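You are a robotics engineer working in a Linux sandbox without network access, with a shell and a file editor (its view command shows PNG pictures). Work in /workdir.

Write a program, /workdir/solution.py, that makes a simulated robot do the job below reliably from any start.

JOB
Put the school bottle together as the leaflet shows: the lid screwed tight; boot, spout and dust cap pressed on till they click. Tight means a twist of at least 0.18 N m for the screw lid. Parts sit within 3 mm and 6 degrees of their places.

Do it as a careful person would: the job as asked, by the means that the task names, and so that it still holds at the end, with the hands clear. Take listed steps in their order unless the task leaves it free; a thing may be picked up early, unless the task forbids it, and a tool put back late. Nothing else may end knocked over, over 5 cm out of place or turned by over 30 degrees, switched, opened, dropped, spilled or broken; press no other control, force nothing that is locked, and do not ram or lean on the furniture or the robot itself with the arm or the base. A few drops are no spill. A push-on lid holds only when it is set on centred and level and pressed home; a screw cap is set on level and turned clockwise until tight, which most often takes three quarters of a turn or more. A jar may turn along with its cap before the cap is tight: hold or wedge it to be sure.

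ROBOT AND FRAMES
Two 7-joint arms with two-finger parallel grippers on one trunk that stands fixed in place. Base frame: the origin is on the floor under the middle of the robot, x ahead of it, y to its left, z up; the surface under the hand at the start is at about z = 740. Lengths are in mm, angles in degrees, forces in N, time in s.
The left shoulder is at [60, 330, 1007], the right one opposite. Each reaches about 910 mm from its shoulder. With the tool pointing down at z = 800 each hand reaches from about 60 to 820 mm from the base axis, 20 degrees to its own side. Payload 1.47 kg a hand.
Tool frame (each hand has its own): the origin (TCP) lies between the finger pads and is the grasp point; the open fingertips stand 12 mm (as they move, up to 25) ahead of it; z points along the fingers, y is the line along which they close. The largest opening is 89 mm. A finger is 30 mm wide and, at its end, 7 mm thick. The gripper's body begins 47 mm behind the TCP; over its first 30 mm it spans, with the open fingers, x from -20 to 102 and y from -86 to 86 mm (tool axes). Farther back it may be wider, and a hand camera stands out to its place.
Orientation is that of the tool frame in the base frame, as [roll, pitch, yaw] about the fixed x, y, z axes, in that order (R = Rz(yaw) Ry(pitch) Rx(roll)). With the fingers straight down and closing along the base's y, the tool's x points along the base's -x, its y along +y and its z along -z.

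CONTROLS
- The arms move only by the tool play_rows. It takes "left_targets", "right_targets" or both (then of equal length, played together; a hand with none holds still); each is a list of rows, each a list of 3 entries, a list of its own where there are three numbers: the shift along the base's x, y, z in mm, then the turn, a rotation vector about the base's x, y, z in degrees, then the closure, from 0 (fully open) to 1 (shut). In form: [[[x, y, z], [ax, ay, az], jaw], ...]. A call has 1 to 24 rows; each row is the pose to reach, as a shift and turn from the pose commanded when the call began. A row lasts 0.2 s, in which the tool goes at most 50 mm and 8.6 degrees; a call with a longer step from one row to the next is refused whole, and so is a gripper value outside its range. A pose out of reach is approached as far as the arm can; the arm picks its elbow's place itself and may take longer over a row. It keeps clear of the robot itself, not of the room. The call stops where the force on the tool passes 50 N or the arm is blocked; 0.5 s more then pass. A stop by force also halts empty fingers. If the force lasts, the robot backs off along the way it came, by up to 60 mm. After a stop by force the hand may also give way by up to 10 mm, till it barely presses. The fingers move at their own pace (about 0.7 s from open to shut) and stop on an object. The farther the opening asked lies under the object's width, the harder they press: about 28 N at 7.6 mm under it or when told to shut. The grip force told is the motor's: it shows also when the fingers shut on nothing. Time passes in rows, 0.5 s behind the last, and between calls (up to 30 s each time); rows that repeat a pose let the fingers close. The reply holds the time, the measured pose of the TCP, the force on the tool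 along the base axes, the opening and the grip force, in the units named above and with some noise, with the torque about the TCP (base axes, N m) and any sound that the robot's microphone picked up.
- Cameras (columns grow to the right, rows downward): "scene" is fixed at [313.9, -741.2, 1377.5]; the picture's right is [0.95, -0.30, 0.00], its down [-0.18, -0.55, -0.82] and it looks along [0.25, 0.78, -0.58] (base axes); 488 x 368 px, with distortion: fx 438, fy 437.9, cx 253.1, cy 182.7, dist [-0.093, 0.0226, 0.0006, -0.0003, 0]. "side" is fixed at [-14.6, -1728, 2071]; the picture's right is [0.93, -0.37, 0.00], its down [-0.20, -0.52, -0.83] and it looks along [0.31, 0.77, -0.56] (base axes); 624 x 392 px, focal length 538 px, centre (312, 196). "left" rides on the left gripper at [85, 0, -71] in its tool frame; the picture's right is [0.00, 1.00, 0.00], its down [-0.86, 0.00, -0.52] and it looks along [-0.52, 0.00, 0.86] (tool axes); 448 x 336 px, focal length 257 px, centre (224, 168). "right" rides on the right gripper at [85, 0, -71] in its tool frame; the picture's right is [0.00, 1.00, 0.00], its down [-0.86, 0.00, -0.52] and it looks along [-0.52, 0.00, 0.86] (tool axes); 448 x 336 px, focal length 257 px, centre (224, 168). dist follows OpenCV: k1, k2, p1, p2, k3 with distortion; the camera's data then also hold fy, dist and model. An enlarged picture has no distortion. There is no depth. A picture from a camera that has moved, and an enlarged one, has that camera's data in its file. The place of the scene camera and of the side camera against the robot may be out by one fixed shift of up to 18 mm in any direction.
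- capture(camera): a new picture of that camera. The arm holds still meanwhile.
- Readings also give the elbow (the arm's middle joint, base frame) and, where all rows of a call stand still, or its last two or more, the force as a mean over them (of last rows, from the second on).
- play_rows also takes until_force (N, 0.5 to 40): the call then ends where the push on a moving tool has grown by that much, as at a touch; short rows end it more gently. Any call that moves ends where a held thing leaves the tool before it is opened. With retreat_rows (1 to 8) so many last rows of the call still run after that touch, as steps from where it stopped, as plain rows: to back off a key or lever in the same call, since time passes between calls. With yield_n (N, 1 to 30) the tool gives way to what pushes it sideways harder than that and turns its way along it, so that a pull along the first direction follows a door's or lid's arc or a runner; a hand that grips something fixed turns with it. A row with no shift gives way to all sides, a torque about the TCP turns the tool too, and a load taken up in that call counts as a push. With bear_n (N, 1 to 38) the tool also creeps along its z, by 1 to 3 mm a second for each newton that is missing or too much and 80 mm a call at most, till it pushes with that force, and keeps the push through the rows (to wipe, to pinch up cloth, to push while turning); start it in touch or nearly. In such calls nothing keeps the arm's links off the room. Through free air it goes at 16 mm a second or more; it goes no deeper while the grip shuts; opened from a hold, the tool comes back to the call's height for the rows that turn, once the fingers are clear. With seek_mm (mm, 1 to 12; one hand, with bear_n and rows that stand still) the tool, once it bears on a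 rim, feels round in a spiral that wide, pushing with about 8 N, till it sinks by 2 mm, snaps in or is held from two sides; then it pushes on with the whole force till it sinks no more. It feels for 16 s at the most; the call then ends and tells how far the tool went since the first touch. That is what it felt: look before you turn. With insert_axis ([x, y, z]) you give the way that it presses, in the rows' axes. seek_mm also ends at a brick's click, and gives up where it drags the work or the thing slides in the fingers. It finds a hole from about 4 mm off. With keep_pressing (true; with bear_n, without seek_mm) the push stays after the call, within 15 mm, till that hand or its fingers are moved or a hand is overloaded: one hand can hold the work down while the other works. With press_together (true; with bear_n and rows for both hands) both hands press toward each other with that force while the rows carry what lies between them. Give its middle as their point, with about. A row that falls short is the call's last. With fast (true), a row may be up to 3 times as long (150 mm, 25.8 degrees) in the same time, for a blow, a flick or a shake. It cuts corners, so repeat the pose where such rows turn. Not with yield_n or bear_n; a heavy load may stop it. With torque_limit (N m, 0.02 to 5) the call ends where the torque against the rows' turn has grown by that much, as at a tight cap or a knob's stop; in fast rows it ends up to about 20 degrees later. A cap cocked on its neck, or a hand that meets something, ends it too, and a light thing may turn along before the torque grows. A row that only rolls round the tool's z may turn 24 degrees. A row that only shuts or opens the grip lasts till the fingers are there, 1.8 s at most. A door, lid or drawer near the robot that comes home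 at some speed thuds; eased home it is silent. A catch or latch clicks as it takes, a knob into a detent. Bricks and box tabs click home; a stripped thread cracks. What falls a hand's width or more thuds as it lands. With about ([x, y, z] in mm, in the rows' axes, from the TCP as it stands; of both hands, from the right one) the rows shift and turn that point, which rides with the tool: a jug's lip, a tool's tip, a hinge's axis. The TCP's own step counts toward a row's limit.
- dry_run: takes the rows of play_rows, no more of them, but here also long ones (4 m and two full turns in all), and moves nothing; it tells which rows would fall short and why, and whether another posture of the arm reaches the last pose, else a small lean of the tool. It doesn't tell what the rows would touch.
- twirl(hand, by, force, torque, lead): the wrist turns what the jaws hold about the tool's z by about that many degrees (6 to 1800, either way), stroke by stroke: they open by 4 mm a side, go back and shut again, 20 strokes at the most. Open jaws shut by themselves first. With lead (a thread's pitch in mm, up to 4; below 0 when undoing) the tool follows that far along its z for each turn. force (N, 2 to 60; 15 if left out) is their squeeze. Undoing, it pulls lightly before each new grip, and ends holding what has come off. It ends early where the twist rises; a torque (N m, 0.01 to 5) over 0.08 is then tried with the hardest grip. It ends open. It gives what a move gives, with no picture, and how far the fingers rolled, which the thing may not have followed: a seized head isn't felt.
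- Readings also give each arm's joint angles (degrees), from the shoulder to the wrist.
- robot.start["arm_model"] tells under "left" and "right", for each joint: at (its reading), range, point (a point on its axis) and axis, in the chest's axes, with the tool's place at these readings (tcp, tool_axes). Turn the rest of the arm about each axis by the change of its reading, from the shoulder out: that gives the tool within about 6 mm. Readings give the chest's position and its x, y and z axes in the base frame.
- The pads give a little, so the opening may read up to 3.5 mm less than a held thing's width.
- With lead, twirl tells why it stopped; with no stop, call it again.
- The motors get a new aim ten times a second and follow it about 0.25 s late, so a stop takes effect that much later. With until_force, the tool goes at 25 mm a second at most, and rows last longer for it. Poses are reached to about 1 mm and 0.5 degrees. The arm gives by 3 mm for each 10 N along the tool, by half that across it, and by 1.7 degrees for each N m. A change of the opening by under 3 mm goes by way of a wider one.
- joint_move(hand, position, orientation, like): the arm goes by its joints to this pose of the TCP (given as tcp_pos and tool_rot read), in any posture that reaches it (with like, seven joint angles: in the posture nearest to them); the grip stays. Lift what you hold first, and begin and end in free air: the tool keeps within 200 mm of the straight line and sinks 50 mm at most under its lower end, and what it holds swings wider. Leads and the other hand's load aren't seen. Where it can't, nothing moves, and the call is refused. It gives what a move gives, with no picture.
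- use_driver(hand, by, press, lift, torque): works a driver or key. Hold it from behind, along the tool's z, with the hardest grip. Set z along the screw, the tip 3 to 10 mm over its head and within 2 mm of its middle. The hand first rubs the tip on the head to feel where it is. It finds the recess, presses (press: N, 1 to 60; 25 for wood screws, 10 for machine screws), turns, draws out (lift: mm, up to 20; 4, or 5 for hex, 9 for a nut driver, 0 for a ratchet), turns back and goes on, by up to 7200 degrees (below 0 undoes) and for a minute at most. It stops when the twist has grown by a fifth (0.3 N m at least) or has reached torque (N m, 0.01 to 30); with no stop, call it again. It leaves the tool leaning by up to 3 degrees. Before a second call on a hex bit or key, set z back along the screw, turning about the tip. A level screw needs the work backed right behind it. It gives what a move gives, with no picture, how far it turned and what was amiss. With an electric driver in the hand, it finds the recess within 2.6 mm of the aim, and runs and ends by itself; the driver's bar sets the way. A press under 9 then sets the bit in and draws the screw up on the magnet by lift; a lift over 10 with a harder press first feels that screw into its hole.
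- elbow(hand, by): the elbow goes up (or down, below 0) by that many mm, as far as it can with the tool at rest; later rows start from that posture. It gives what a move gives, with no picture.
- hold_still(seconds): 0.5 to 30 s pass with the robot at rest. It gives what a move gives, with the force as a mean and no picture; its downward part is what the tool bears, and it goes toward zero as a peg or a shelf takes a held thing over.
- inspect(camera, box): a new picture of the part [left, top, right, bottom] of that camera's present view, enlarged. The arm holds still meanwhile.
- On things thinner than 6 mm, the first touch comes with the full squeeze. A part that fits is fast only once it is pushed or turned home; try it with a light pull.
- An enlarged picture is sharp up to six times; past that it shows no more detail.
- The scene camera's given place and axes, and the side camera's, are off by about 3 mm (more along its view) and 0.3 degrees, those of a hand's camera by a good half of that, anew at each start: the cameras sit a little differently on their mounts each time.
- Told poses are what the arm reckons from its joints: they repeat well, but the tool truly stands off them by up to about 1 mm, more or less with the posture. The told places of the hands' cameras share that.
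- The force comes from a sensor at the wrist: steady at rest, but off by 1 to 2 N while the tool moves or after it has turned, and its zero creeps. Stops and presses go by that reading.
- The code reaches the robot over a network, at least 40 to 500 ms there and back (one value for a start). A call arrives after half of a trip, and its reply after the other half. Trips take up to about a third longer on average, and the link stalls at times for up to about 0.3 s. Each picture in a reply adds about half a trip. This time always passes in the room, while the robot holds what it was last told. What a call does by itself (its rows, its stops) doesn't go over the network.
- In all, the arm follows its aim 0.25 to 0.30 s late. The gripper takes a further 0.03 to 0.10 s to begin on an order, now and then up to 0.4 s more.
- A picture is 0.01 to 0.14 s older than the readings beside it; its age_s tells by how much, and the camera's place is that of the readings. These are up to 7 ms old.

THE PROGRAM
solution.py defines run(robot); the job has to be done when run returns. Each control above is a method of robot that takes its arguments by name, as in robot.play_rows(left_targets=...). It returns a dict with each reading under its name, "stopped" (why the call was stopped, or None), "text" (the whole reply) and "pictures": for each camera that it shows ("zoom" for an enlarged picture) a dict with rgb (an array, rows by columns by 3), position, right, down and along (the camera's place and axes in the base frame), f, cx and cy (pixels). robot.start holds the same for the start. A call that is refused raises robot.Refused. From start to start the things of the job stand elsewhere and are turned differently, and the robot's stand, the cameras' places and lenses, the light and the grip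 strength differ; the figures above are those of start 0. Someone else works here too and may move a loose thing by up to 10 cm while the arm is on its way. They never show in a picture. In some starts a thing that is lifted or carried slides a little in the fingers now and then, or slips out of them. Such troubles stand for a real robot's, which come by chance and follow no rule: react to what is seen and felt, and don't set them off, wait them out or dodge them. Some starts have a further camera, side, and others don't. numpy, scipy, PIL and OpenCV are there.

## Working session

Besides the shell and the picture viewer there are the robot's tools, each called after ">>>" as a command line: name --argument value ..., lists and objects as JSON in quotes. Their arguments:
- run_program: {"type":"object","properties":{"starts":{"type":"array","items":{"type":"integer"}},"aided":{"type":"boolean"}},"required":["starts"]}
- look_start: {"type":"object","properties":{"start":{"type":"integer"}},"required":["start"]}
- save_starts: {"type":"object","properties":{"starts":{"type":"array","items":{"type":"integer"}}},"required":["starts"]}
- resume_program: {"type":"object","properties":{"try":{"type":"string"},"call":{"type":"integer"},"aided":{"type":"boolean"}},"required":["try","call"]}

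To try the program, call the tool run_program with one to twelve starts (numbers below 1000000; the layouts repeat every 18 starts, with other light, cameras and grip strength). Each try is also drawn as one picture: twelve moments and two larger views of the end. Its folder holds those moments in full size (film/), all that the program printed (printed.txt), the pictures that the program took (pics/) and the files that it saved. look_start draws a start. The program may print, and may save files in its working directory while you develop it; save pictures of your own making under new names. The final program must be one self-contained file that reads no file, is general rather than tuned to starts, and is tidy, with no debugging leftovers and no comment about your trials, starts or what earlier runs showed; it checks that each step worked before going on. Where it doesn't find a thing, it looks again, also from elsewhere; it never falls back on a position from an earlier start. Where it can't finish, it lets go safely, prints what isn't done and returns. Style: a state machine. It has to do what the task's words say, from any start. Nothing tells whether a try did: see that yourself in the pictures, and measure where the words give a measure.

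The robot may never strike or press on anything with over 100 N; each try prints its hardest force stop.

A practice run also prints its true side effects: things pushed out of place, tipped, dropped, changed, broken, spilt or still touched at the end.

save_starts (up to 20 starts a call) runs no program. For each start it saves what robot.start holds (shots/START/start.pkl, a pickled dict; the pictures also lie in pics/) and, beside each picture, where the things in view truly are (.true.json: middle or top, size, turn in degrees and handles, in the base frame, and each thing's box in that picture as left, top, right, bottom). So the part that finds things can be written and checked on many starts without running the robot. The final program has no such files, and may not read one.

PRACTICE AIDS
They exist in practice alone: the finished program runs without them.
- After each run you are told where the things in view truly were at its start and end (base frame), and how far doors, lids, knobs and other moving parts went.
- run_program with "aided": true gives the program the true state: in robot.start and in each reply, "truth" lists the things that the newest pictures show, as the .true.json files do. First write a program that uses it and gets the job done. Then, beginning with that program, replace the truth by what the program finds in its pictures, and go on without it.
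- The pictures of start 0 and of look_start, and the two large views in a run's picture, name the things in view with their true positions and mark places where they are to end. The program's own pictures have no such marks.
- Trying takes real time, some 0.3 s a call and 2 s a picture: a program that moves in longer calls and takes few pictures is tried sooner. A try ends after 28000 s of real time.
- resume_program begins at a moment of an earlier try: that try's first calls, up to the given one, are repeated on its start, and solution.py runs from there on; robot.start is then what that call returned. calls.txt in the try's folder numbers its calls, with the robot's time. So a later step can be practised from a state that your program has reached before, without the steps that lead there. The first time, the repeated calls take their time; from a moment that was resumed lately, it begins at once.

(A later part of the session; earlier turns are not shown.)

```bash
cd /workdir && cat src/00_head.py src/20_vision.py
```

```text
"""Puts the school bottle together: boot, carry ring, straw, sealing ring, lid, spout, dust cap.

Lengths are in mm, angles in degrees, forces in N and torques in N m, all in the base frame
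unless a name says otherwise. Every part is a solid of revolution with a colour of its own;
its pose is the middle of its lower end and the direction of its axis.
"""
import itertools
import re
from contextlib import suppress
from dataclasses import dataclass, replace
from enum import Enum, auto
from functools import cached_property

import cv2
import numpy as np
from scipy import ndimage
from scipy.spatial import KDTree
from scipy.spatial.transform import Rotation

TABLE_Z = 740.0
UP = np.array([0.0, 0.0, 1.0])
TOOL_DOWN = np.diag([1.0, -1.0, -1.0])


# ---------------------------------------------------------------- geometry

def unit(v):
    v = np.asarray(v, float)
    return v / np.maximum(np.linalg.norm(v, axis=-1, keepdims=True), 1e-9)


def length(v):
    return np.linalg.norm(v, axis=-1)


def dot(a, b):
    return np.sum(a * b, axis=-1)


def rejected(v, direction):
    """The part of v that is at right angles to a unit direction."""
    return v - dot(v, direction)[..., None] * direction


def turned(rotvec):
    return Rotation.from_rotvec(np.array(rotvec, float), degrees=True).as_matrix()


def rotvec_of(matrix):
    return Rotation.from_matrix(matrix).as_rotvec(degrees=True)


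def angle_between(a, b):
    return np.degrees(np.arccos(np.clip(dot(unit(a), unit(b)), -1, 1)))


def swing(a, b):
    """The shortest rotation vector that takes direction a to direction b."""
    return unit(np.cross(a, b)) * angle_between(a, b)[..., None]


def bearing(angle):
    """The level unit vector(s) at that angle from the base's x."""
    angle = np.radians(angle)
    return np.stack([np.cos(angle), np.sin(angle), np.zeros_like(angle)], axis=-1)


def heading(v):
    return np.degrees(np.arctan2(v[..., 1], v[..., 0]))


def wrap(angle):
    return (angle + 180) % 360 - 180


def at_height(point, z):
    return np.array([point[0], point[1], z], float)


def across(axis):
    """Two unit vectors at right angles to the axis and to each other."""
    first = unit(np.cross(axis, np.eye(3)[np.argmin(np.abs(axis))]))
    return first, np.cross(axis, first)


@dataclass(frozen=True)
class Pose:
    foot: np.ndarray
    axis: np.ndarray
    loop: np.ndarray = None  # the carry ring's loop points this way

    def point(self, height):
        return self.foot + np.multiply.outer(height, self.axis)

    def moved(self, rotation, shift):
        loop = None if self.loop is None else rotation @ self.loop
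        return Pose(rotation @ self.foot + shift, rotation @ self.axis, loop)

    def shifted(self, shift):
        return replace(self, foot=self.foot + shift)

    @property
    def tilt(self):
        return angle_between(self.axis, UP)


# ---------------------------------------------------------------- pictures

FAIR_FIT, GOOD_FIT, SURE_FIT = 0.45, 0.55, 0.8  # shares of a part's outline that are found in their place


class View:
    """One picture with its camera. mount corrects the told camera: a shift and a turn in its own axes."""

    def __init__(self, picture, tint=None, mount=np.zeros(6)):
        self.rgb = np.asarray(picture["rgb"], np.float32)
        self.size = np.array(self.rgb.shape[1::-1])
        self.focal = picture["f"]
        self.centre = np.array([picture["cx"], picture["cy"]]) - 0.5
        self.told_position = np.asarray(picture["position"], float)
        self.told_axes = np.column_stack([picture[k] for k in ("right", "down", "along")])
        self.hidden = np.zeros(self.rgb.shape[:2], np.uint8)
        self.maps = {}
        self.remount(mount)
        self.tint = self.table_tint() if tint is None else tint

    def remount(self, mount):
        self.position = self.told_position + self.told_axes @ mount[:3]
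        self.axes = self.told_axes @ turned(mount[3:])

    def project(self, points):
        local = (points - self.position) @ self.axes
        return self.centre + self.focal * local[..., :2] / np.maximum(local[..., 2:], 5.0)

    def rays(self, pixels):
        return (np.asarray(pixels, float) - self.centre) / self.focal @ self.axes[:, :2].T + self.axes[:, 2]

    def on_level(self, pixels, z):
        """Where the pixels' rays meet the level z."""
        rays = self.rays(pixels)
        return self.position + rays * (z - self.position[2]) / np.minimum(rays[..., 2:], -1e-3)

    def scale(self, point):
        """Pixels to the mm at a point."""
        return self.focal / max((point - self.position) @ self.axes[:, 2], 5.0)

    def shows(self, pixels, margin=2):
        inside = np.all((pixels >= margin) & (pixels <= self.size - 1 - margin), axis=-1)
        return inside & (sample(self.hidden, pixels, order=0) == 0)

    def hull_mask(self, clouds):
        """The pixels that the convex hulls of some clouds of points cover."""
        mask = np.zeros(self.rgb.shape[:2], np.uint8)
        for cloud in clouds:
            pixels = np.clip(self.project(cloud.reshape(-1, 3)), -2000, 2000)
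            cv2.fillConvexPoly(mask, cv2.convexHull(np.round(pixels * 8).astype(np.int32)), 1, shift=3)
        return mask

    @cached_property
    def logs(self):
        """log(red / green), log(blue / green) and log(green) of each pixel."""
        logs = np.log(cv2.GaussianBlur(self.rgb, (0, 0), 0.9) + 8)
        return np.dstack([logs[..., 0] - logs[..., 1], logs[..., 2] - logs[..., 1], logs[..., 1]])

    def table_tint(self):
        """The usual colour of the table ahead of the robot, in this camera."""
        grid = np.mgrid[430:720:6, -200:150:6, TABLE_Z:TABLE_Z + 1].reshape(3, -1).T
        pixels = self.project(grid)
        columns, rows = np.round(pixels[self.shows(pixels)]).astype(int).T
        return np.median(self.logs[rows, columns] if len(rows) > 50 else self.logs.reshape(-1, 3), axis=0)

    def likeness(self, colour):
        """How much each pixel has that colour: 0 for not at all, 1 for fully."""
        if colour not in self.maps:
            red, blue, light = np.moveaxis(self.logs - self.tint.astype(np.float32), -1, 0)
            strength = np.hypot(red, blue)
            off_hue = np.abs(wrap(np.degrees(np.arctan2(blue, red)) - colour.hue))
            like = np.clip(strength / colour.strength, 0, 1) * np.clip(3.5 - 3 * off_hue / colour.spread, 0, 1)
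            if colour is WHITE:
                like = self.whiteness(red, blue, light)
            if colour.or_dark:
                like = 0.7 * like - 1.5 * np.minimum(light, -0.1)
            self.maps[colour] = like.astype(np.float32)
        return self.maps[colour]

    def patches(self, shape):
        """The pixels that have the part's colour."""
        gap = 13 if shape.colour is YELLOW else 1  # the bottle's print cuts its colour in two
        coloured = (self.likeness(shape.colour) > 0.5).astype(np.uint8) & (1 - self.hidden)
        return cv2.morphologyEx(coloured, cv2.MORPH_CLOSE, np.ones((gap, gap), np.uint8))

    def whiteness(self, red, blue, light):
        """White differs little from the pale table, so it is judged against what lies around it."""
        plain = (np.hypot(red - 0.06, blue + 0.06) < 0.26) & (light > -0.8)
        cell = int(np.clip(9 * self.scale(self.on_level(self.size / 2, TABLE_Z)), 3, 40))

        def above_surroundings(channel):
            filled = np.where(plain, channel, np.median(channel[plain]) if plain.any() else 0.0)
            coarse = ndimage.percentile_filter(filled[cell // 2::cell, cell // 2::cell], 40, 11, mode="reflect")
            return channel - cv2.resize(coarse, channel.shape[::-1])

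        warmer, brighter = above_surroundings((red - blue) / 2), above_surroundings(light)
        return plain * np.clip(warmer / 0.11 + np.maximum(brighter, 0) / 0.5, 0.4, 1)


def sample(image, pixels, order=1):
    return ndimage.map_coordinates(image, [pixels[..., 1], pixels[..., 0]], order=order, mode="nearest")


def circles(piece, pose, count=72):
    """Points on a piece's circles: circle by point by xyz."""
    first, second = across(pose.axis)
    around = np.linspace(0, 2 * np.pi, count, endpoint=False)
    spokes = np.outer(np.cos(around), first) + np.outer(np.sin(around), second)
    return np.array([pose.point(z) + r * spokes for r, z in piece])


def silhouette(view, shape, pose):
    mask = view.hull_mask(circles(piece, pose) for piece in shape.pieces)
    if shape.bore:
        low, high = (view.hull_mask([rim]) for rim in circles(drum(shape.bore, 0, shape.height), pose))
        mask &= 1 - (low & high)
    return mask & (1 - view.hull_mask(circles(piece, pose) for piece in shape.bare))


def outline(view, shape, pose):
    """Points of the part that lie on its visible outline, with the outline's outward normals in the picture."""
    points, tangents = [], []
    to_camera = view.position - pose.foot
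    rise = to_camera @ pose.axis
    aside = to_camera - rise * pose.axis
    for piece in shape.pieces:
        for circle in piece:
            rim = circles([circle], pose, int(np.clip(5 * circle[0], 24, 120)))[0]
            points.append(rim)
            tangents.append(np.cross(pose.axis, rim - pose.foot))
        for (r0, z0), (r1, z1) in zip(piece, piece[1:]):
            facing = (r0 + (r1 - r0) * (rise - z0) / (z1 - z0)) / max(length(aside), 1e-6)
            if abs(facing) < 1:
                share = np.linspace(0, 1, int(np.clip((z1 - z0) / 1.3, 1, 40)) + 2)[1:-1, None]
                for side in (-1, 1):
                    spoke = facing * unit(aside) + side * np.sqrt(1 - facing ** 2) * np.cross(pose.axis, unit(aside))
                    low, high = pose.point(z0) + r0 * spoke, pose.point(z1) + r1 * spoke
                    points.append(low + share * (high - low))
                    tangents.append(np.tile(high - low, (len(share), 1)))
    points, tangents = np.vstack(points), unit(np.vstack(tangents))
    pixels = view.project(points)
    normals = unit(view.project(points + 0.1 * tangents) - pixels)[:, ::-1] * [1, -1]
    mask = silhouette(view, shape, pose).astype(np.float32)
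    fall = sample(mask, pixels - 1.5 * normals) - sample(mask, pixels + 1.5 * normals)
    keep = (np.abs(fall) > 0.6) & view.shows(pixels, 4)
    return points[keep], (normals * np.sign(fall)[:, None])[keep]


def find_edges(view, colour, pixels, normals, reach):
    """How far along each normal the colour ends, and whether it does so clearly."""
    def fall_of(values):
        return ndimage.correlate1d(values, np.r_[np.ones(6), 0, 0, 0, -np.ones(6)] / 6, axis=1, mode="nearest")

    steps = np.arange(-reach - 4, reach + 4.1, 0.5)
    tracks = pixels[:, None] + steps[:, None] * normals[:, None]
    like = sample(view.likeness(colour), tracks)
    rgb = np.stack([sample(view.rgb[..., k], tracks) for k in range(3)], axis=-1)
    fall = fall_of(like)
    if colour is WHITE:  # against something pale, any sharp change has to do
        fall = 0.5 * np.maximum(fall, 0) + 0.6 * np.tanh(length(fall_of(np.log(rgb + 8))) / 0.25)
        fall *= np.roll(like, 5, axis=1) > 0.3
    best = np.argmax(fall * (np.abs(steps) <= reach) * (1 - 0.3 * (steps / reach) ** 2), axis=1)
    rows = np.arange(len(pixels))
    clear = (fall[rows, best] > 0.25) & view.shows(tracks[rows, best])
    slope = length(ndimage.gaussian_filter1d(rgb, 1.6, axis=1, order=1))
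    peak = np.clip(np.argmax(slope * (np.abs(steps - steps[best, None]) <= 1.5), axis=1), 1, len(steps) - 2)
    before, top, after = (slope[rows, peak + k] for k in (-1, 0, 1))
    between = np.clip(0.5 * (after - before) / np.maximum(2 * top - before - after, 1e-6), -1, 1)
    return steps[peak] + 0.5 * between, clear


@dataclass
class Fit:
    pose: Pose
    values: np.ndarray
    quality: float  # the share of the visible outline that was found in its place
    count: int  # outline points in view


def fit_outline(views, shape, pose_of, spreads, prepare=None):
    """Finds the values for which pose_of(values) puts the part's outline on its edges in all views.

    spreads tells how far each value is expected to stray from zero. prepare(values), if given,
    is called before the views are used, so that values may also belong to the cameras.
    """
    fit = close_in(views, shape, pose_of, np.array(spreads, float), prepare, (9, 6, 4, 3, 3))
    if fit.quality < SURE_FIT:
        wide = close_in(views, shape, pose_of, np.array(spreads, float), prepare, (30, 20, 12, 7, 4, 3, 3))
        fit = best_fit([fit, wide])
    if shape is RING:
        fit.pose = replace(fit.pose, loop=loop_direction(views[-1], fit.pose))
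    if shape is BOTTLE and fit.pose.tilt > 45:
        fit.pose = right_way_round(views[-1], fit.pose)
    return fit


def best_fit(fits):
    """Where outlines hardly differ, the part more likely stands upright."""
    return max(fits, key=lambda fit: fit.quality + 0.12 * (fit.pose.tilt < 10))


def close_in(views, shape, pose_of, spreads, prepare, reaches):
    """Matches outline and edges anew for each reach, in pixels, and takes a robust least-squares step."""
    values = np.zeros(len(spreads))

    def posed(guess):
        if prepare:
            prepare(guess)
        return pose_of(guess)

    quality, count = 0.0, 0
    for reach in reaches:
        pose, matches, count = posed(values), [], 0
        for view in views:
            points, normals = outline(view, shape, pose)
            count += len(points)
            if len(points):
                pixels = view.project(points)
                offsets, clear = find_edges(view, shape.colour, pixels, normals, reach)
                edges = pixels + offsets[:, None] * normals
                matches.append((view, points[clear] - pose.foot, normals[clear], edges[clear]))
        if sum(len(match[1]) for match in matches) < 12:
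            return Fit(pose, values, 0.0, count)

        def misses(guess):
            new = posed(guess)
            rotation = turned(swing(pose.axis, new.axis))
            return np.concatenate([np.sum((view.project(new.foot + arms @ rotation.T) - edges) * normals, axis=1)
                                   for view, arms, normals, edges in matches])

        miss = misses(values)
        slopes = np.column_stack([(misses(values + step) - miss) / 0.01 for step in 0.01 * np.eye(len(values))])
        change = np.zeros(len(values))
        for width in (1.0, 0.5, 0.3, 0.2, 0.2):
            weights = 0.1 / (1 + ((miss + slopes @ change) / (width * reach + 0.3)) ** 2) ** 2
            normal = slopes.T @ (slopes * weights[:, None]) + np.diag(spreads ** -2.0)
            change = -np.linalg.solve(normal, slopes.T @ (weights * miss) + values / spreads ** 2)
        values = values + change
        slack = max(1.6, 0.45 * views[0].scale(pose.point(shape.middle)))
        quality = np.sum(np.abs(misses(values)) < slack) / count
    return Fit(posed(values), values, quality, count)


def loosened(pose, pivot, frame=np.eye(3)):
    """pose_of for three shifts along a frame's axes and three turns about them, around a height on the part."""
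    middle = pose.point(pivot)

    def pose_of(values):
        rotation = turned(frame @ values[3:6])
        return pose.moved(rotation, middle - rotation @ middle + frame @ values[:3])

    return pose_of


def refit(views, shape, pose, doubt=8.0, height_doubt=2.0):
    """Fits a part that rests on something level: free to shift, and to turn unless it stands on an end."""
    on_end = length(pose.axis[:2]) < 0.01
    spreads = (doubt, doubt, height_doubt, 0.05, 0.05, 0.05) if on_end else (doubt, doubt, 2, 4, 4, 10)
    return fit_outline(views, shape, loosened(pose, shape.middle), spreads)


def fit_askew(views, shape, point, most_tilt):
    """Fits a part that has caught on something near a point and may lean any way."""
    count = int(60 + shape.span ** 2 / 12)
    rises = np.linspace(1, -1, count)
    axes = bearing(137.5 * np.arange(count)) * np.sqrt(1 - rises[:, None] ** 2) + np.outer(rises, UP)
    patches = [view.patches(shape).astype(np.float32) for view in views]
    starts = []
    for axis in axes[angle_between(axes, UP) <= most_tilt]:
        pose = Pose(point - shape.middle * axis, axis)
        pixels = [view.project(point) + slide_onto(patch, silhouette(view, shape, pose), 80)[0]
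                  for view, patch in zip(views, patches)]
        pose = pose.shifted(triangulate(views, pixels) - point)
        cover = sum(np.sum((patch - 0.5) * silhouette(view, shape, pose)) for view, patch in zip(views, patches))
        starts.append((cover, pose))
    poses = [Pose(point - shape.middle * UP, UP)] + [pose for _, pose in sorted(starts, key=lambda pair: -pair[0])[:6]]
    return best_fit(fit_outline(views, shape, loosened(pose, shape.middle), (6, 6, 6, 15, 15, 15)) for pose in poses)


def triangulate(views, pixels):
    """The point that comes nearest to the rays of one pixel in each view."""
    rays = [unit(view.rays(pixel)) for view, pixel in zip(views, pixels)]
    sideways = [np.eye(3) - np.outer(ray, ray) for ray in rays]
    return np.linalg.pinv(sum(sideways)) @ sum(matrix @ view.position for matrix, view in zip(sideways, views))


def loop_direction(view, pose):
    """Which way the carry ring's loop points; the old direction stays where none shows."""
    around = circles([(radius, RING.middle) for radius in range(33, 56)], pose, 180)
    pixels = view.project(around)
    weights = (sample(view.likeness(RED), pixels) > 0.5) & view.shows(pixels)
    if weights.sum() < 60 and pose.loop is not None:
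        return pose.loop
    strongest = np.argmax(ndimage.gaussian_filter1d(weights.sum(axis=0).astype(float), 12, mode="wrap"))
    return unit(around[0, strongest] - pose.point(RING.middle))


def right_way_round(view, pose):
    """The outline of the bottle's body is the same from either end, but its blue wave lies nearer the foot."""
    facing = BOTTLE.radius * unit(rejected(view.position - pose.foot, pose.axis))
    ways = pose, Pose(pose.point(BOTTLE.pieces[0][-1][1]), -pose.axis)
    return max(ways, key=lambda way: sample(view.likeness(SKY), view.project(way.point(WAVE_HEIGHTS) + facing)).sum())


def guesses(view, shape, rests, allowed):
    """Rough poses that would explain the patches of the part's colour: a list for each patch, the best first."""
    count, labels, stats, centres = cv2.connectedComponentsWithStats(view.patches(shape))
    found = []
    for label in range(1, count):
        spot = view.on_level(centres[label], TABLE_Z + rests[0][1] + min(shape.middle, 40))
        size = stats[label, 2:4].max() / view.scale(spot)
        if stats[label, 4] < 20 or not 0.7 * shape.span < size < 4 * shape.span or not allowed(spot):
            continue
        patch, scored = (labels == label).astype(np.float32), []
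        for tilt, raised in rests:
            for yaws in np.split(np.arange(0, 360, 10), 2) if tilt % 180 else [np.zeros(1)]:
                scored.append(max((overlap(view, shape, patch, centres[label], axis, raised)
                                   for axis in turned(tilt * bearing(yaws)) @ UP), key=lambda pair: pair[0]))
        best = max(score for score, _ in scored)
        if best > 0.35:
            found.append((best, [pose for score, pose in scored if score > best - 0.2]))
    return [poses for _, poses in sorted(found, key=lambda pair: -pair[0])]


def overlap(view, shape, patch, centre, axis, raised):
    """Slides the part, resting with that axis, onto a patch; gives the share of overlap and the pose."""
    level = shape.resting(np.zeros(3), axis, raised).point(shape.middle)[2]
    whole = replace(shape, pieces=shape.pieces + shape.bare, bare=())
    mask = silhouette(view, whole, shape.resting(view.on_level(centre, level), axis, raised))
    shift, common = slide_onto(patch, mask, 25)
    pose = shape.resting(view.on_level(centre + shift, level), axis, raised)
    return common / (mask.sum() + patch.sum() - common), pose


def slide_onto(patch, mask, reach):
    """The shift, in pixels, at which the mask covers most of the patch, and how many pixels that is."""
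    left, top, width, height = np.maximum(cv2.boundingRect(mask), [0, 0, 1, 1])
    window = np.pad(patch, reach)[top:top + height + 2 * reach, left:left + width + 2 * reach]
    common = cv2.matchTemplate(window, mask[top:top + height, left:left + width].astype(np.float32), cv2.TM_CCORR)
    rows, columns = np.nonzero(common >= 0.99 * common.max() - 0.1)
    return np.array([np.median(columns), np.median(rows)]) - reach, common.max()
```

```bash
cd /workdir && cat src/30_hand.py src/40_arm.py
```

```text
# ---------------------------------------------------------------- the hand and the arm's reach

IMPOSSIBLE = 1000.0  # the cost of a pose that will not do
FULL_OPENING = 88.8
UPPER_ARM, FOREARM, FOREARM_KINK = 297.7, 351.2, 12.75
WRIST_OFFSET, WRIST_TO_TCP = 76.0, 247.0
CAMERA_PLACE = np.array([85.0, 0.0, -71.0])
CAMERA_AXES = np.array([[0.0, -0.8555, -0.5178], [1.0, 0.0, 0.0], [0.0, -0.5178, 0.8555]])
CAMERA_FOCAL, CAMERA_SIZE = 257.0, np.array([448, 336])


def fingertip(opening):
    """How far the fingertips stand ahead of the TCP; they swing on links as they close."""
    return 12.3 + 55 * (np.cos(np.arcsin(opening / 110 - 0.155)) - 0.76)


def hand_boxes(opening):
    """Boxes in the tool frame that hold the hand, the two fingertips first: box by axis by (low, high)."""
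    half, tip = opening / 2, fingertip(opening)
    finger = [((-15, 15), (half, half + 8), (tip - 18, tip)),
              ((-16, 16), (half, half + 14), (tip - 42, tip - 18)),
              ((-16, 16), (half - 4, half + 26), (tip - 58, tip - 42)),
              ((-18, 18), (0, half + 43), (-90, tip - 58))]
    fingers = [box for x, y, z in finger for box in ((x, y, z), (x, (-y[1], -y[0]), z))]
    body = [((-25, 25), (-56, 56), (-90, -47)), ((-39, 39), (-56, 56), (-150, -90)),
            ((-63, -30), (-23, 23), (-137, -85)), ((-48, 48), (-48, 48), (-295, -150))]
    camera = [((68, 113), (-16, 16), (-103, -62)), ((30, 90), (-7, 7), (-150, -85))]
    return np.array(fingers + body + camera, float)


def corners(boxes):
    return np.array([list(itertools.product(*box)) for box in boxes])


@dataclass(frozen=True)
class Tool:
    """A pose of a tool frame, or a whole array of them."""
    position: np.ndarray
    rotation: np.ndarray

    def __getitem__(self, index):
        return Tool(self.position[index], self.rotation[index])

    @property
    def x(self):
        return self.rotation[..., 0]

    @property
    def z(self):
        return self.rotation[..., 2]

    def shifted(self, shift):
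        return Tool(self.position + shift, self.rotation)

    def outward(self, points):
        """Points of the tool frame in the base frame."""
        return points @ np.swapaxes(self.rotation, -1, -2) + self.position[..., None, :]

    def inward(self, points):
        return (points - self.position[..., None, :]) @ self.rotation

    def carried(self, pose):
        """A part's pose in the base frame, from its pose in the tool frame."""
        return pose.moved(self.rotation, self.position)

    def relative(self, pose):
        return pose.moved(self.rotation.T, -self.rotation.T @ self.position)

    def backed(self, distance):
        return self.shifted(-distance * self.z)

    def holding(self, in_hand, pose):
        """The nearest pose of the tool that has a part, held as in_hand, at that pose."""
        rotation = turned(swing(self.rotation @ in_hand.axis, pose.axis)) @ self.rotation
        return Tool(pose.foot - rotation @ in_hand.foot, rotation)


def posture(shoulder, tool):
    """The arm with its elbow up: the reach it has to spare, the wrist's bend and the last joint's twist."""
    forearm = unit(tool.position - WRIST_TO_TCP * tool.z - shoulder)
    for _ in range(6):
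        offset = unit(rejected(forearm, tool.z))
        wrist = tool.position - WRIST_TO_TCP * tool.z - WRIST_OFFSET * offset - shoulder
        far = length(wrist)
        at_wrist = np.arccos(np.clip((FOREARM ** 2 + far ** 2 - UPPER_ARM ** 2) / (2 * FOREARM * far), -1, 1))
        slope = np.arcsin(wrist[..., 2] / far) - at_wrist - np.radians(FOREARM_KINK)
        forearm = bearing(heading(wrist)) * np.cos(slope)[..., None] + UP * np.sin(slope)[..., None]
    twist = np.degrees(np.arctan2(dot(np.cross(tool.x, offset), tool.z), dot(tool.x, offset)))
    return UPPER_ARM + FOREARM - far, angle_between(forearm, tool.z), twist


def shortfall(value, easy, least):
    """A cost: nothing from easy upward, 4 at the least that will do, and prohibitive below that."""
    return 4 * (np.maximum(easy - value, 0) / (easy - least)) ** 2 + IMPOSSIBLE * (value < least)


def strain(shoulder, tool):
    spare, bend, twist = posture(shoulder, tool)
    wrist = tool.position - WRIST_TO_TCP * tool.z
    off_trunk = np.maximum(wrist[..., 0], np.sign(shoulder[1]) * wrist[..., 1] + 50)
    return (shortfall(spare, 40, 8) + shortfall(bend, 45, 22) + shortfall(-np.abs(twist), -135, -166)
            + shortfall(off_trunk, 300, 210))


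def path_between(start, end, extra_turns=0, stride=40.0):
    """Poses at even steps: the tool's z swings the short way while the tool rolls about it."""
    sway = swing(start.z, end.z)
    roll = rotvec_of((turned(sway) @ start.rotation).T @ end.rotation)[2] + 360 * extra_turns
    count = int(max(length(end.position - start.position) / stride, np.hypot(length(sway), roll) / 8)) + 1
    share = np.arange(1, count + 1)[:, None] / count
    return Tool(start.position + share * (end.position - start.position),
                turned(share * sway) @ start.rotation @ turned(share * roll * UP))


# ---------------------------------------------------------------- driving the arms

MOST_ROWS = 21  # in a call; with more, a row's turn could pass half a circle


class Setback(Exception):
    """Something did not go as planned."""


class NoRoom(Setback):
    """No hand can get where it is needed."""


class Link:
    """Makes the calls to the robot and keeps its newest readings, and whether a click was heard."""

    def __init__(self, robot):
        self.robot = robot
        self.readings = dict(robot.start)
        self.clicked = False
        self.at_rest = True

    def call(self, control, **arguments):
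        self.at_rest = control in ("hold_still", "capture", "inspect")
        try:
            reply = getattr(self.robot, control)(**arguments)
        except self.robot.Refused as refusal:
            raise Setback(f"{control} was refused: {refusal}") from refusal
        self.readings.update(reply)
        self.clicked |= bool(re.search("^heard.*(snap|click)", reply["text"], re.MULTILINE))
        return reply


class Arm:
    def __init__(self, link, side):
        self.link, self.side = link, side
        self.sign = 1 if side == "left" else -1
        start = link.readings
        self.shoulder = start["chest position"] + np.dot(start["arm_model"][side]["point"][0], start["chest axes"])
        self.aim = self.tool  # the pose last commanded; under load the tool stands off it
        self.closure = float(np.clip(1 - self.opening / FULL_OPENING, 0, 1))
        self.mount, self.tint, self.calibrated = np.zeros(6), None, False
        self.held, self.in_hand = None, None  # the part in the fingers, and its pose in the tool frame
        self.held_width = 0.0

    def reading(self, name):
        return np.array(self.link.readings[f"{self.side}_{name}"], float)

    @property
    def tool(self):
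        return Tool(self.reading("tcp_pos"),
                    Rotation.from_euler("xyz", self.reading("tool_rot"), degrees=True).as_matrix())

    @property
    def opening(self):
        return float(self.reading("width"))

    @property
    def twist(self):
        return self.sign * self.reading("joint angles")[6]

    @property
    def wound_up(self):
        return abs(self.reading("joint angles")[2]) > 70

    @property
    def load(self):
        return self.tool.carried(self.in_hand)

    @property
    def droop(self):
        """How far a load that sticks out sideways may turn between the pads, about the tool's y."""
        return 40.0 * round(self.in_hand.axis[0])

    @property
    def boxes(self):
        """Boxes in the tool frame that hold the hand and its load."""
        boxes = hand_boxes(self.opening)
        if self.held:
            drooping = self.in_hand.moved(turned([0, self.droop, 0]), 0)
            points = np.vstack([surface(self.held, pose) for pose in (self.in_hand, drooping)])
            boxes = np.vstack([boxes, [np.column_stack([points.min(axis=0), points.max(axis=0)])]])
        return boxes

    @property
    def push(self):
        return self.reading("contact_force")[2]

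    @property
    def has_load(self):
        return self.held is not None and self.opening > 3

    @property
    def slipped(self):
        """Whether the part has left the fingers, or they have caught it again where it is narrower."""
        return self.held is not None and abs(self.opening - self.held_width) > 3

    def grips(self, width):
        return -4 < self.opening - width < 2.5 and self.reading("grip_force") > 5

    def play(self, path, **options):
        rows = [[(position - self.aim.position).tolist(), rotvec_of(rotation @ self.aim.rotation.T).tolist(),
                 self.closure] for position, rotation in zip(path.position, path.rotation)]
        reply = self.link.call("play_rows", **{f"{self.side}_targets": rows}, **options)
        fell_short = bool(reply["stopped"]) or "out of reach" in reply["text"]
        self.aim = self.tool if fell_short else path[-1]
        if reply["stopped"]:
            raise Setback(reply["stopped"].split(";")[0])
        if self.slipped:
            raise Setback(f"the {self.held.name} has slipped")
        return not fell_short

    def route(self, start, goal, stride=40.0):
        """The straight path that rolls the tool the way round which the last joint allows."""
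        def worst_twist(path):
            return np.abs(np.unwrap(np.r_[self.twist, posture(self.shoulder, path)[2]], period=360)[1:]).max()

        return min((path_between(start, goal, turns, stride) for turns in (0, -1, 1)), key=worst_twist)

    def move(self, goal, stride=40.0, **options):
        for _ in range(6):
            path = self.route(self.aim, goal, stride)
            if self.play(path[:MOST_ROWS], **options) and len(path.position) <= MOST_ROWS:
                return
        raise Setback(f"the {self.side} hand does not reach where it should")

    def follow(self, waypoints):
        legs = [path_between(start, end) for start, end in zip([self.aim] + waypoints, waypoints)]
        path = Tool(np.vstack([leg.position for leg in legs]), np.vstack([leg.rotation for leg in legs]))
        for first in range(0, len(path.position), MOST_ROWS):
            rows = path[first:first + MOST_ROWS]
            if not self.play(rows):
                self.move(rows[-1])
        self.raise_elbow()

    def raise_elbow(self):
        """The elbow drifts sideways as the tool turns, while all plans reckon with it on top."""
        drift = abs(wrap(posture(self.shoulder, self.tool)[2] - self.twist))
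        if drift > 14 and abs(self.reading("joint angles")[0]) < 135:
            self.link.call("elbow", hand=self.side, by=300)
            self.aim = self.tool

    def unwind(self):
        """Turns the shoulder's joints back to their middle; the hand must be in free air."""
        angles = self.reading("joint angles")
        like = [-self.sign * heading(self.tool.position - self.shoulder), 0, 0, angles[3], 0, angles[5], angles[6]]
        self.link.call("joint_move", hand=self.side, position=self.reading("tcp_pos").tolist(),
                       orientation=self.reading("tool_rot").tolist(), like=np.array(like).tolist())
        self.aim = self.tool

    def nudge(self, goal, lowering=None):
        """Takes out a good half of what the tool is off its goal; with lowering, it goes down by that instead."""
        shift = 0.55 * (goal.position - self.tool.position)
        if lowering is not None:
            shift[2] = -lowering
        turn = turned(0.55 * rotvec_of(goal.rotation @ self.tool.rotation.T))
        self.move(Tool(self.aim.position + shift, turn @ self.aim.rotation))

    def settle(self, goal):
        for _ in range(4):
            off = length(goal.position - self.tool.position)
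            if off > 3.2:
                raise Setback(f"something keeps the {self.side} hand off its aim")
            if off < 0.75:
                return
            self.nudge(goal)

    def eased(self, tool):
        """The pose itself, or leaning outward just enough to come within reach."""
        outward = bearing(heading(tool.position - self.shoulder))
        for lean in range(0, 37, 4):
            leaning = Tool(tool.position, turned(lean * np.cross(outward, UP)) @ tool.rotation)
            if posture(self.shoulder, leaning)[0] > 18:
                break
        return leaning

    def travel(self, goal, ceiling):
        """Up, across with hand and load above the ceiling, and down."""
        start = self.aim = self.tool
        points = corners(self.boxes).reshape(-1, 3)
        rotations = np.vstack([self.route(start, goal).rotation, [start.rotation]])
        level = ceiling + 20 - np.min(rotations[:, 2] @ points.T)
        for end in (start, goal):
            if end.position[2] < level - 6:
                self.move(self.eased(Tool(at_height(end.position, level), end.rotation)))
        self.move(goal)
        self.raise_elbow()

    def open(self, opening):
        self.closure = float(np.clip(1 - opening / FULL_OPENING, 0, 1))
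        self.move(self.aim)

    def twirl(self, **options):
        """True if the turning was stopped early."""
        reply = self.link.call("twirl", hand=self.side, **options)
        self.aim = self.tool
        return bool(reply["stopped"])

    def release(self, opening, distance):
        """Takes the load off, opens and backs away."""
        self.held = self.in_hand = None
        self.move(self.tool)
        self.open(opening)
        self.move(self.aim.backed(distance), stride=15)

    def look(self, point=None, span=None, at_load=False):
        """A picture of the hand's camera once the arm is at rest, enlarged on a ball if one is given."""
        if not self.link.at_rest:
            self.link.call("hold_still", seconds=0.5)
        if point is None:
            picture = self.link.call("capture", camera=self.side)["pictures"][self.side]
        else:
            local = (self.tool.inward(point)[0] - CAMERA_PLACE) @ CAMERA_AXES
            depth = max(local[2], 30)
            half = CAMERA_SIZE / 2 * np.clip(2 * CAMERA_FOCAL * span / depth / CAMERA_SIZE[1], 0.2, 1)
            middle = np.clip(CAMERA_SIZE / 2 + CAMERA_FOCAL * local[:2] / depth, half, CAMERA_SIZE - half)
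            box = np.round(np.r_[middle - half, middle + half]).astype(int).tolist()
            picture = self.link.call("inspect", camera=self.side, box=box)["pictures"]["zoom"]
        view = View(picture, self.tint, self.mount)
        self.tint = view.tint
        if not at_load:
            screens = list(corners(hand_boxes(self.opening)[:6] + [-1.5, 1.5]))
            screens += clouds(self.held, self.in_hand) if self.held else []
            view.hidden = view.hull_mask(self.tool.outward(screen) for screen in screens)
        return view

    def look_at(self, shape, pose, margin=10, **options):
        return self.look(pose.point(shape.middle), (LOOP_REACH if shape is RING else shape.span) + margin, **options)
```

```bash
cd /workdir && cat src/60_plan.py; cat tools/build.sh; tools/build.sh final; python3 tools/lint.py; wc -l solution.py; grep -n -i -E "truth|open\(\"|pickle|\.save|debug|trial|start [0-9]|harness" solution.py
```

```text
# ---------------------------------------------------------------- choosing poses

@dataclass(frozen=True)
class Choice:
    cost: float
    arm: Arm
    tool: Tool


def best_of(choices, what):
    best = min(choices, key=lambda choice: choice.cost)
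    if best.cost >= IMPOSSIBLE:
        raise NoRoom(f"no hand finds room or reach {what}")
    return best


def total_cost(choices):
    return sum(choice.cost for choice in choices)


def cheapest(scene, arm, tools, costs, opening, obstacles, standoff=0.0, twist=None):
    """Of some poses, the one that best joins its own cost, an easy posture and room on the way in."""
    wanted = arm.twist if twist is None else twist
    costs = costs + strain(arm.shoulder, tools) + 0.2 * strain(arm.shoulder, tools.backed(standoff))
    costs = costs + np.abs(posture(arm.shoulder, tools)[2] - wanted) * (0.002 if twist is None else 0.1)
    order, best = np.argsort(costs), Choice(IMPOSSIBLE, arm, tools[0])
    for batch in np.array_split(order, len(order) // 12 + 1):
        if costs[batch[0]] >= best.cost:
            break
        gap = np.min([scene.clearance(tools[batch].backed(back), hand_boxes(opening), obstacles)
                      for back in np.arange(0, standoff + 1, 35)], axis=0)
        total = costs[batch] + 2 * shortfall(gap, 28, 3)
        if total.min() < best.cost:
            best = Choice(total.min(), arm, tools[batch[np.argmin(total)]])
    return best


YAWS = turned(np.outer(np.arange(0, 360, 10), UP))
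NEW_GRIP_COST = 40.0  # of putting a part down and taking it anew


def grips_around(pose, width, low, pitch):
    """Tool poses all round a part's axis, with the fingers closing across it and reaching down to a height on it."""
    spokes = circles([(1, 0)], Pose(np.zeros(3), pose.axis), 36)[0]
    sin, cos = np.sin(np.radians(pitch)), np.cos(np.radians(pitch))
    x, z = cos * spokes - sin * pose.axis, -cos * pose.axis - sin * spokes
    between_pads = pose.point(low + 10 * max(cos, 0) + 15 * abs(sin))
    return Tool(between_pads - (fingertip(width) - 10) * z, np.stack([x, np.cross(z, x), z], axis=-1))


def kept_off_table(tools, opening, most):
    """The poses, raised by up to that much where the fingertips would reach below the table."""
    tips = tools.outward(corners(hand_boxes(opening)[:2]).reshape(-1, 3))
    return tools.shifted(np.outer(np.clip(TABLE_Z - tips[..., 2].min(axis=1), 0, most), UP))


def placings(shape, in_hand, pose):
    """Tool poses that have the held part at a pose, turned all round the vertical through its middle."""
    tool, middle = Tool(np.zeros(3), TOOL_DOWN).holding(in_hand, pose), pose.point(shape.middle)
    return Tool(middle + YAWS @ (tool.position - middle), YAWS @ tool.rotation)


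def choose_placing(scene, arm, step, in_hand, start):
    """How to hold the part on its seat; the camera had best be on the side away from where it starts."""
    tools = placings(step.part, in_hand, scene.seated(step.seat))
    costs = strain(arm.shoulder, tools.shifted(UP * (scene.stack_top + 20 - TABLE_Z - step.seat)))
    costs = costs + 0.5 * (1 - tools.x @ unit(rejected(scene.site - start, UP)))
    costs = costs + 2 * (1 + arm.sign * tools.z[:, 1]) * length(tools.z[:, :2])  # a level hand comes from its own side
    if in_hand.loop is not None:
        costs = costs + np.abs(tools.rotation @ in_hand.loop)[:, 1]  # and must not meet the loop there
    return cheapest(scene, arm, tools, costs, step.opening, scene.obstacles(step.part, *scene.fitted))


def choose_resting(scene, arm, spot):
    """How to put the held part down on a spot: upright if the hand can, else on its side."""
    part, choices = arm.held, []
    for (tilt, _), sign in itertools.product(part.rests, (-1, 1)):
        tools = placings(part, arm.in_hand, part.resting(spot, turned([0, sign * tilt, 0]) @ UP))
        tools = kept_off_table(tools, arm.opening, 10)
        choices.append(cheapest(scene, arm, tools, tilt / 3, STEP_OF[part].opening, scene.obstacles(), STANDOFF))
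    return best_of(choices, f"to put the {part.name} down")


def choose_grip(scene, arms, step):
    """The hand and grip that do best at picking the part up and at setting it on; the first hand is preferred."""
    pose, choices = scene.loose[step.part], [Choice(IMPOSSIBLE, None, None)]
    obstacles = scene.obstacles(step.part)
    if pose.loop is not None:
        obstacles = np.vstack([obstacles, clouds(step.part, pose)[-1]])
    shallower = min(0.4 * (step.part.height - step.grip_low), 5)
    for higher, pitch, arm in itertools.product((0, shallower), step.pitches, arms):
        cost = 8 * np.log1p(((pitch - step.pitches[0]) / (40 if step.part is STRAW else 20)) ** 2)
        cost += 0.7 * arms.index(arm) + 25 * (higher > 0)
        if cost < min(choice.cost for choice in choices):
            tools = kept_off_table(grips_around(pose, step.width, step.grip_low + higher, pitch), step.width, 4)
            costs = cost + 8 * tools.rotation[:, 2, 1] ** 2  # the fingers had best close along a level line
            grip = cheapest(scene, arm, tools, costs, step.opening, obstacles, STANDOFF)
            placing = choose_placing(scene, arm, step, grip.tool.relative(pose), pose.foot)
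            choices.append(replace(grip, cost=grip.cost + min(placing.cost, NEW_GRIP_COST)))
    return best_of(choices, f"for the {step.part.name}")


def side_grips(scene):
    """Grips on the standing bottle, with the camera below, that leave its top free."""
    return [grips_around(scene.fitted[BOTTLE], STEP_OF[BOTTLE].width, low, pitch)
            for pitch, low in ((65, 60), (65, 68), (70, 72))]


def off_own_side(arm, tools):
    return angle_between(rejected(tools.z, UP), bearing(-70 * arm.sign))


def choose_turning(scene, arm):
    step = STEP_OF[LID]
    tools = grips_around(scene.fitted[LID], step.width, step.grip_low, 0)
    return cheapest(scene, arm, tools, 0.0, step.opening, scene.obstacles(*scene.fitted), twist=60)


def choose_hold(scene, arms):
    """The hand and grip that steady the bottle while the other hand turns the lid."""
    choices = []
    for (arm, other), tools in itertools.product(itertools.permutations(arms), side_grips(scene)):
        costs = shortfall(-off_own_side(arm, tools), -15, -62) + choose_turning(scene, other).cost
        choices.append(cheapest(scene, arm, tools, costs, FULL_OPENING, scene.obstacles(BOTTLE), 1.5 * STANDOFF))
    return best_of(choices, "to steady the bottle")


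def choose_slide(scene, arms, shift):
    """The hand and grip that move the whole stack by a level shift."""
    others = scene.obstacles(*scene.fitted)
    passed = np.vstack([scene.obstacles(BOTTLE)] + [others - share * shift for share in (0.33, 0.67, 1)])
    choices = []
    for arm, tools in itertools.product(arms, side_grips(scene)):
        costs = off_own_side(arm, tools) / 30 + strain(arm.shoulder, tools.shifted(shift))
        choices.append(cheapest(scene, arm, tools, costs, FULL_OPENING, passed, 1.5 * STANDOFF))
    return best_of(choices, "to move the bottle")


def reach_at(arm, spots):
    """What the arm has to spare with its tool upright over a whole stack on these spots."""
    return posture(arm.shoulder, Tool(spots + 260 * UP, TOOL_DOWN))[0]


def choose_vantage(scene, arm, point, distance, aside, twist=None):
    """A pose from which the camera has the point that far ahead of the TCP and aside toward itself, or farther."""
    outward = bearing(heading(point - arm.shoulder))
    leans, extras, yaws = np.mgrid[0:31:10, 0:151:30, :len(YAWS)].reshape(3, -1)
    rotations = turned(np.outer(leans, np.cross(outward, UP))) @ YAWS[yaws] @ TOOL_DOWN
    tools = Tool(point - aside * rotations[..., 0] - (distance + extras)[:, None] * rotations[..., 2], rotations)
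    return cheapest(scene, arm, tools, (leans / 10) ** 2 + extras / 30, arm.opening, scene.obstacles(), twist=twist)


def choose_site(scene, arms, part):
    """Where to stand a part: well inside the table, in reach of both hands, and leaving them room at the others."""
    spots = MAP[24:80:2, 56:130:2].reshape(-1, 3)
    costs = np.full(len(spots), 3.0)
    if part in scene.loose and scene.loose[part].tilt < 2:
        spots, costs = np.vstack([spots, at_height(scene.loose[part].foot, TABLE_Z)]), np.append(costs, 0)
    footprint = part.span if part is STRAW else 35
    margins = scene.table_margin(spots) - footprint
    costs += shortfall(margins, 85, 3) + 9 * IMPOSSIBLE * (margins < 0) + (spots[:, 1] / 200) ** 2
    costs += sum(shortfall(reach_at(arm, spots), 70, 12) for arm in arms)
    obstacles = KDTree(scene.obstacles(part, *(scene.fitted if part is BOOT else ()))[:, :2])
    gaps = obstacles.query(spots[:, :2])[0] - footprint
    costs += shortfall(gaps, 35, 5) + 9 * IMPOSSIBLE * (gaps < 0)
    for shape, pose in {**scene.loose, **dict(list(scene.fitted.items())[:1])}.items():
        if shape is not part:
            room = 150 if shape is STRAW else 130
            costs += shortfall(length(spots[:, :2] - pose.point(STEP_OF[shape].grip_low)[:2]), room, room - 42)
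    if part in scene.fitted:  # the stack goes there just above the table, so the way has to be free
        gaps = obstacles.query(np.linspace(scene.site, spots, 16)[..., :2])[0]
        costs += length(spots - scene.site) / 60 + 9 * IMPOSSIBLE * np.any(gaps < np.minimum(gaps[0], 42), axis=0)
    return spots[np.argmin(costs)]


#!/bin/bash
cd /workdir; if [ "$1" = final ]; then cat src/*.py > solution.py; else cat src/*.py dev/harness.py $@ > solution.py; fi; python3 -c "import ast;ast.parse(open('solution.py').read())" && wc -l solution.py
1852 solution.py
never loaded: ['_', '__getitem__', '__init__']
triple blanks 0
[(1294, '    def run(self):'), (1851, 'def run(robot):'), (1852, '    Job(robot).run()')]
1852 solution.py
```

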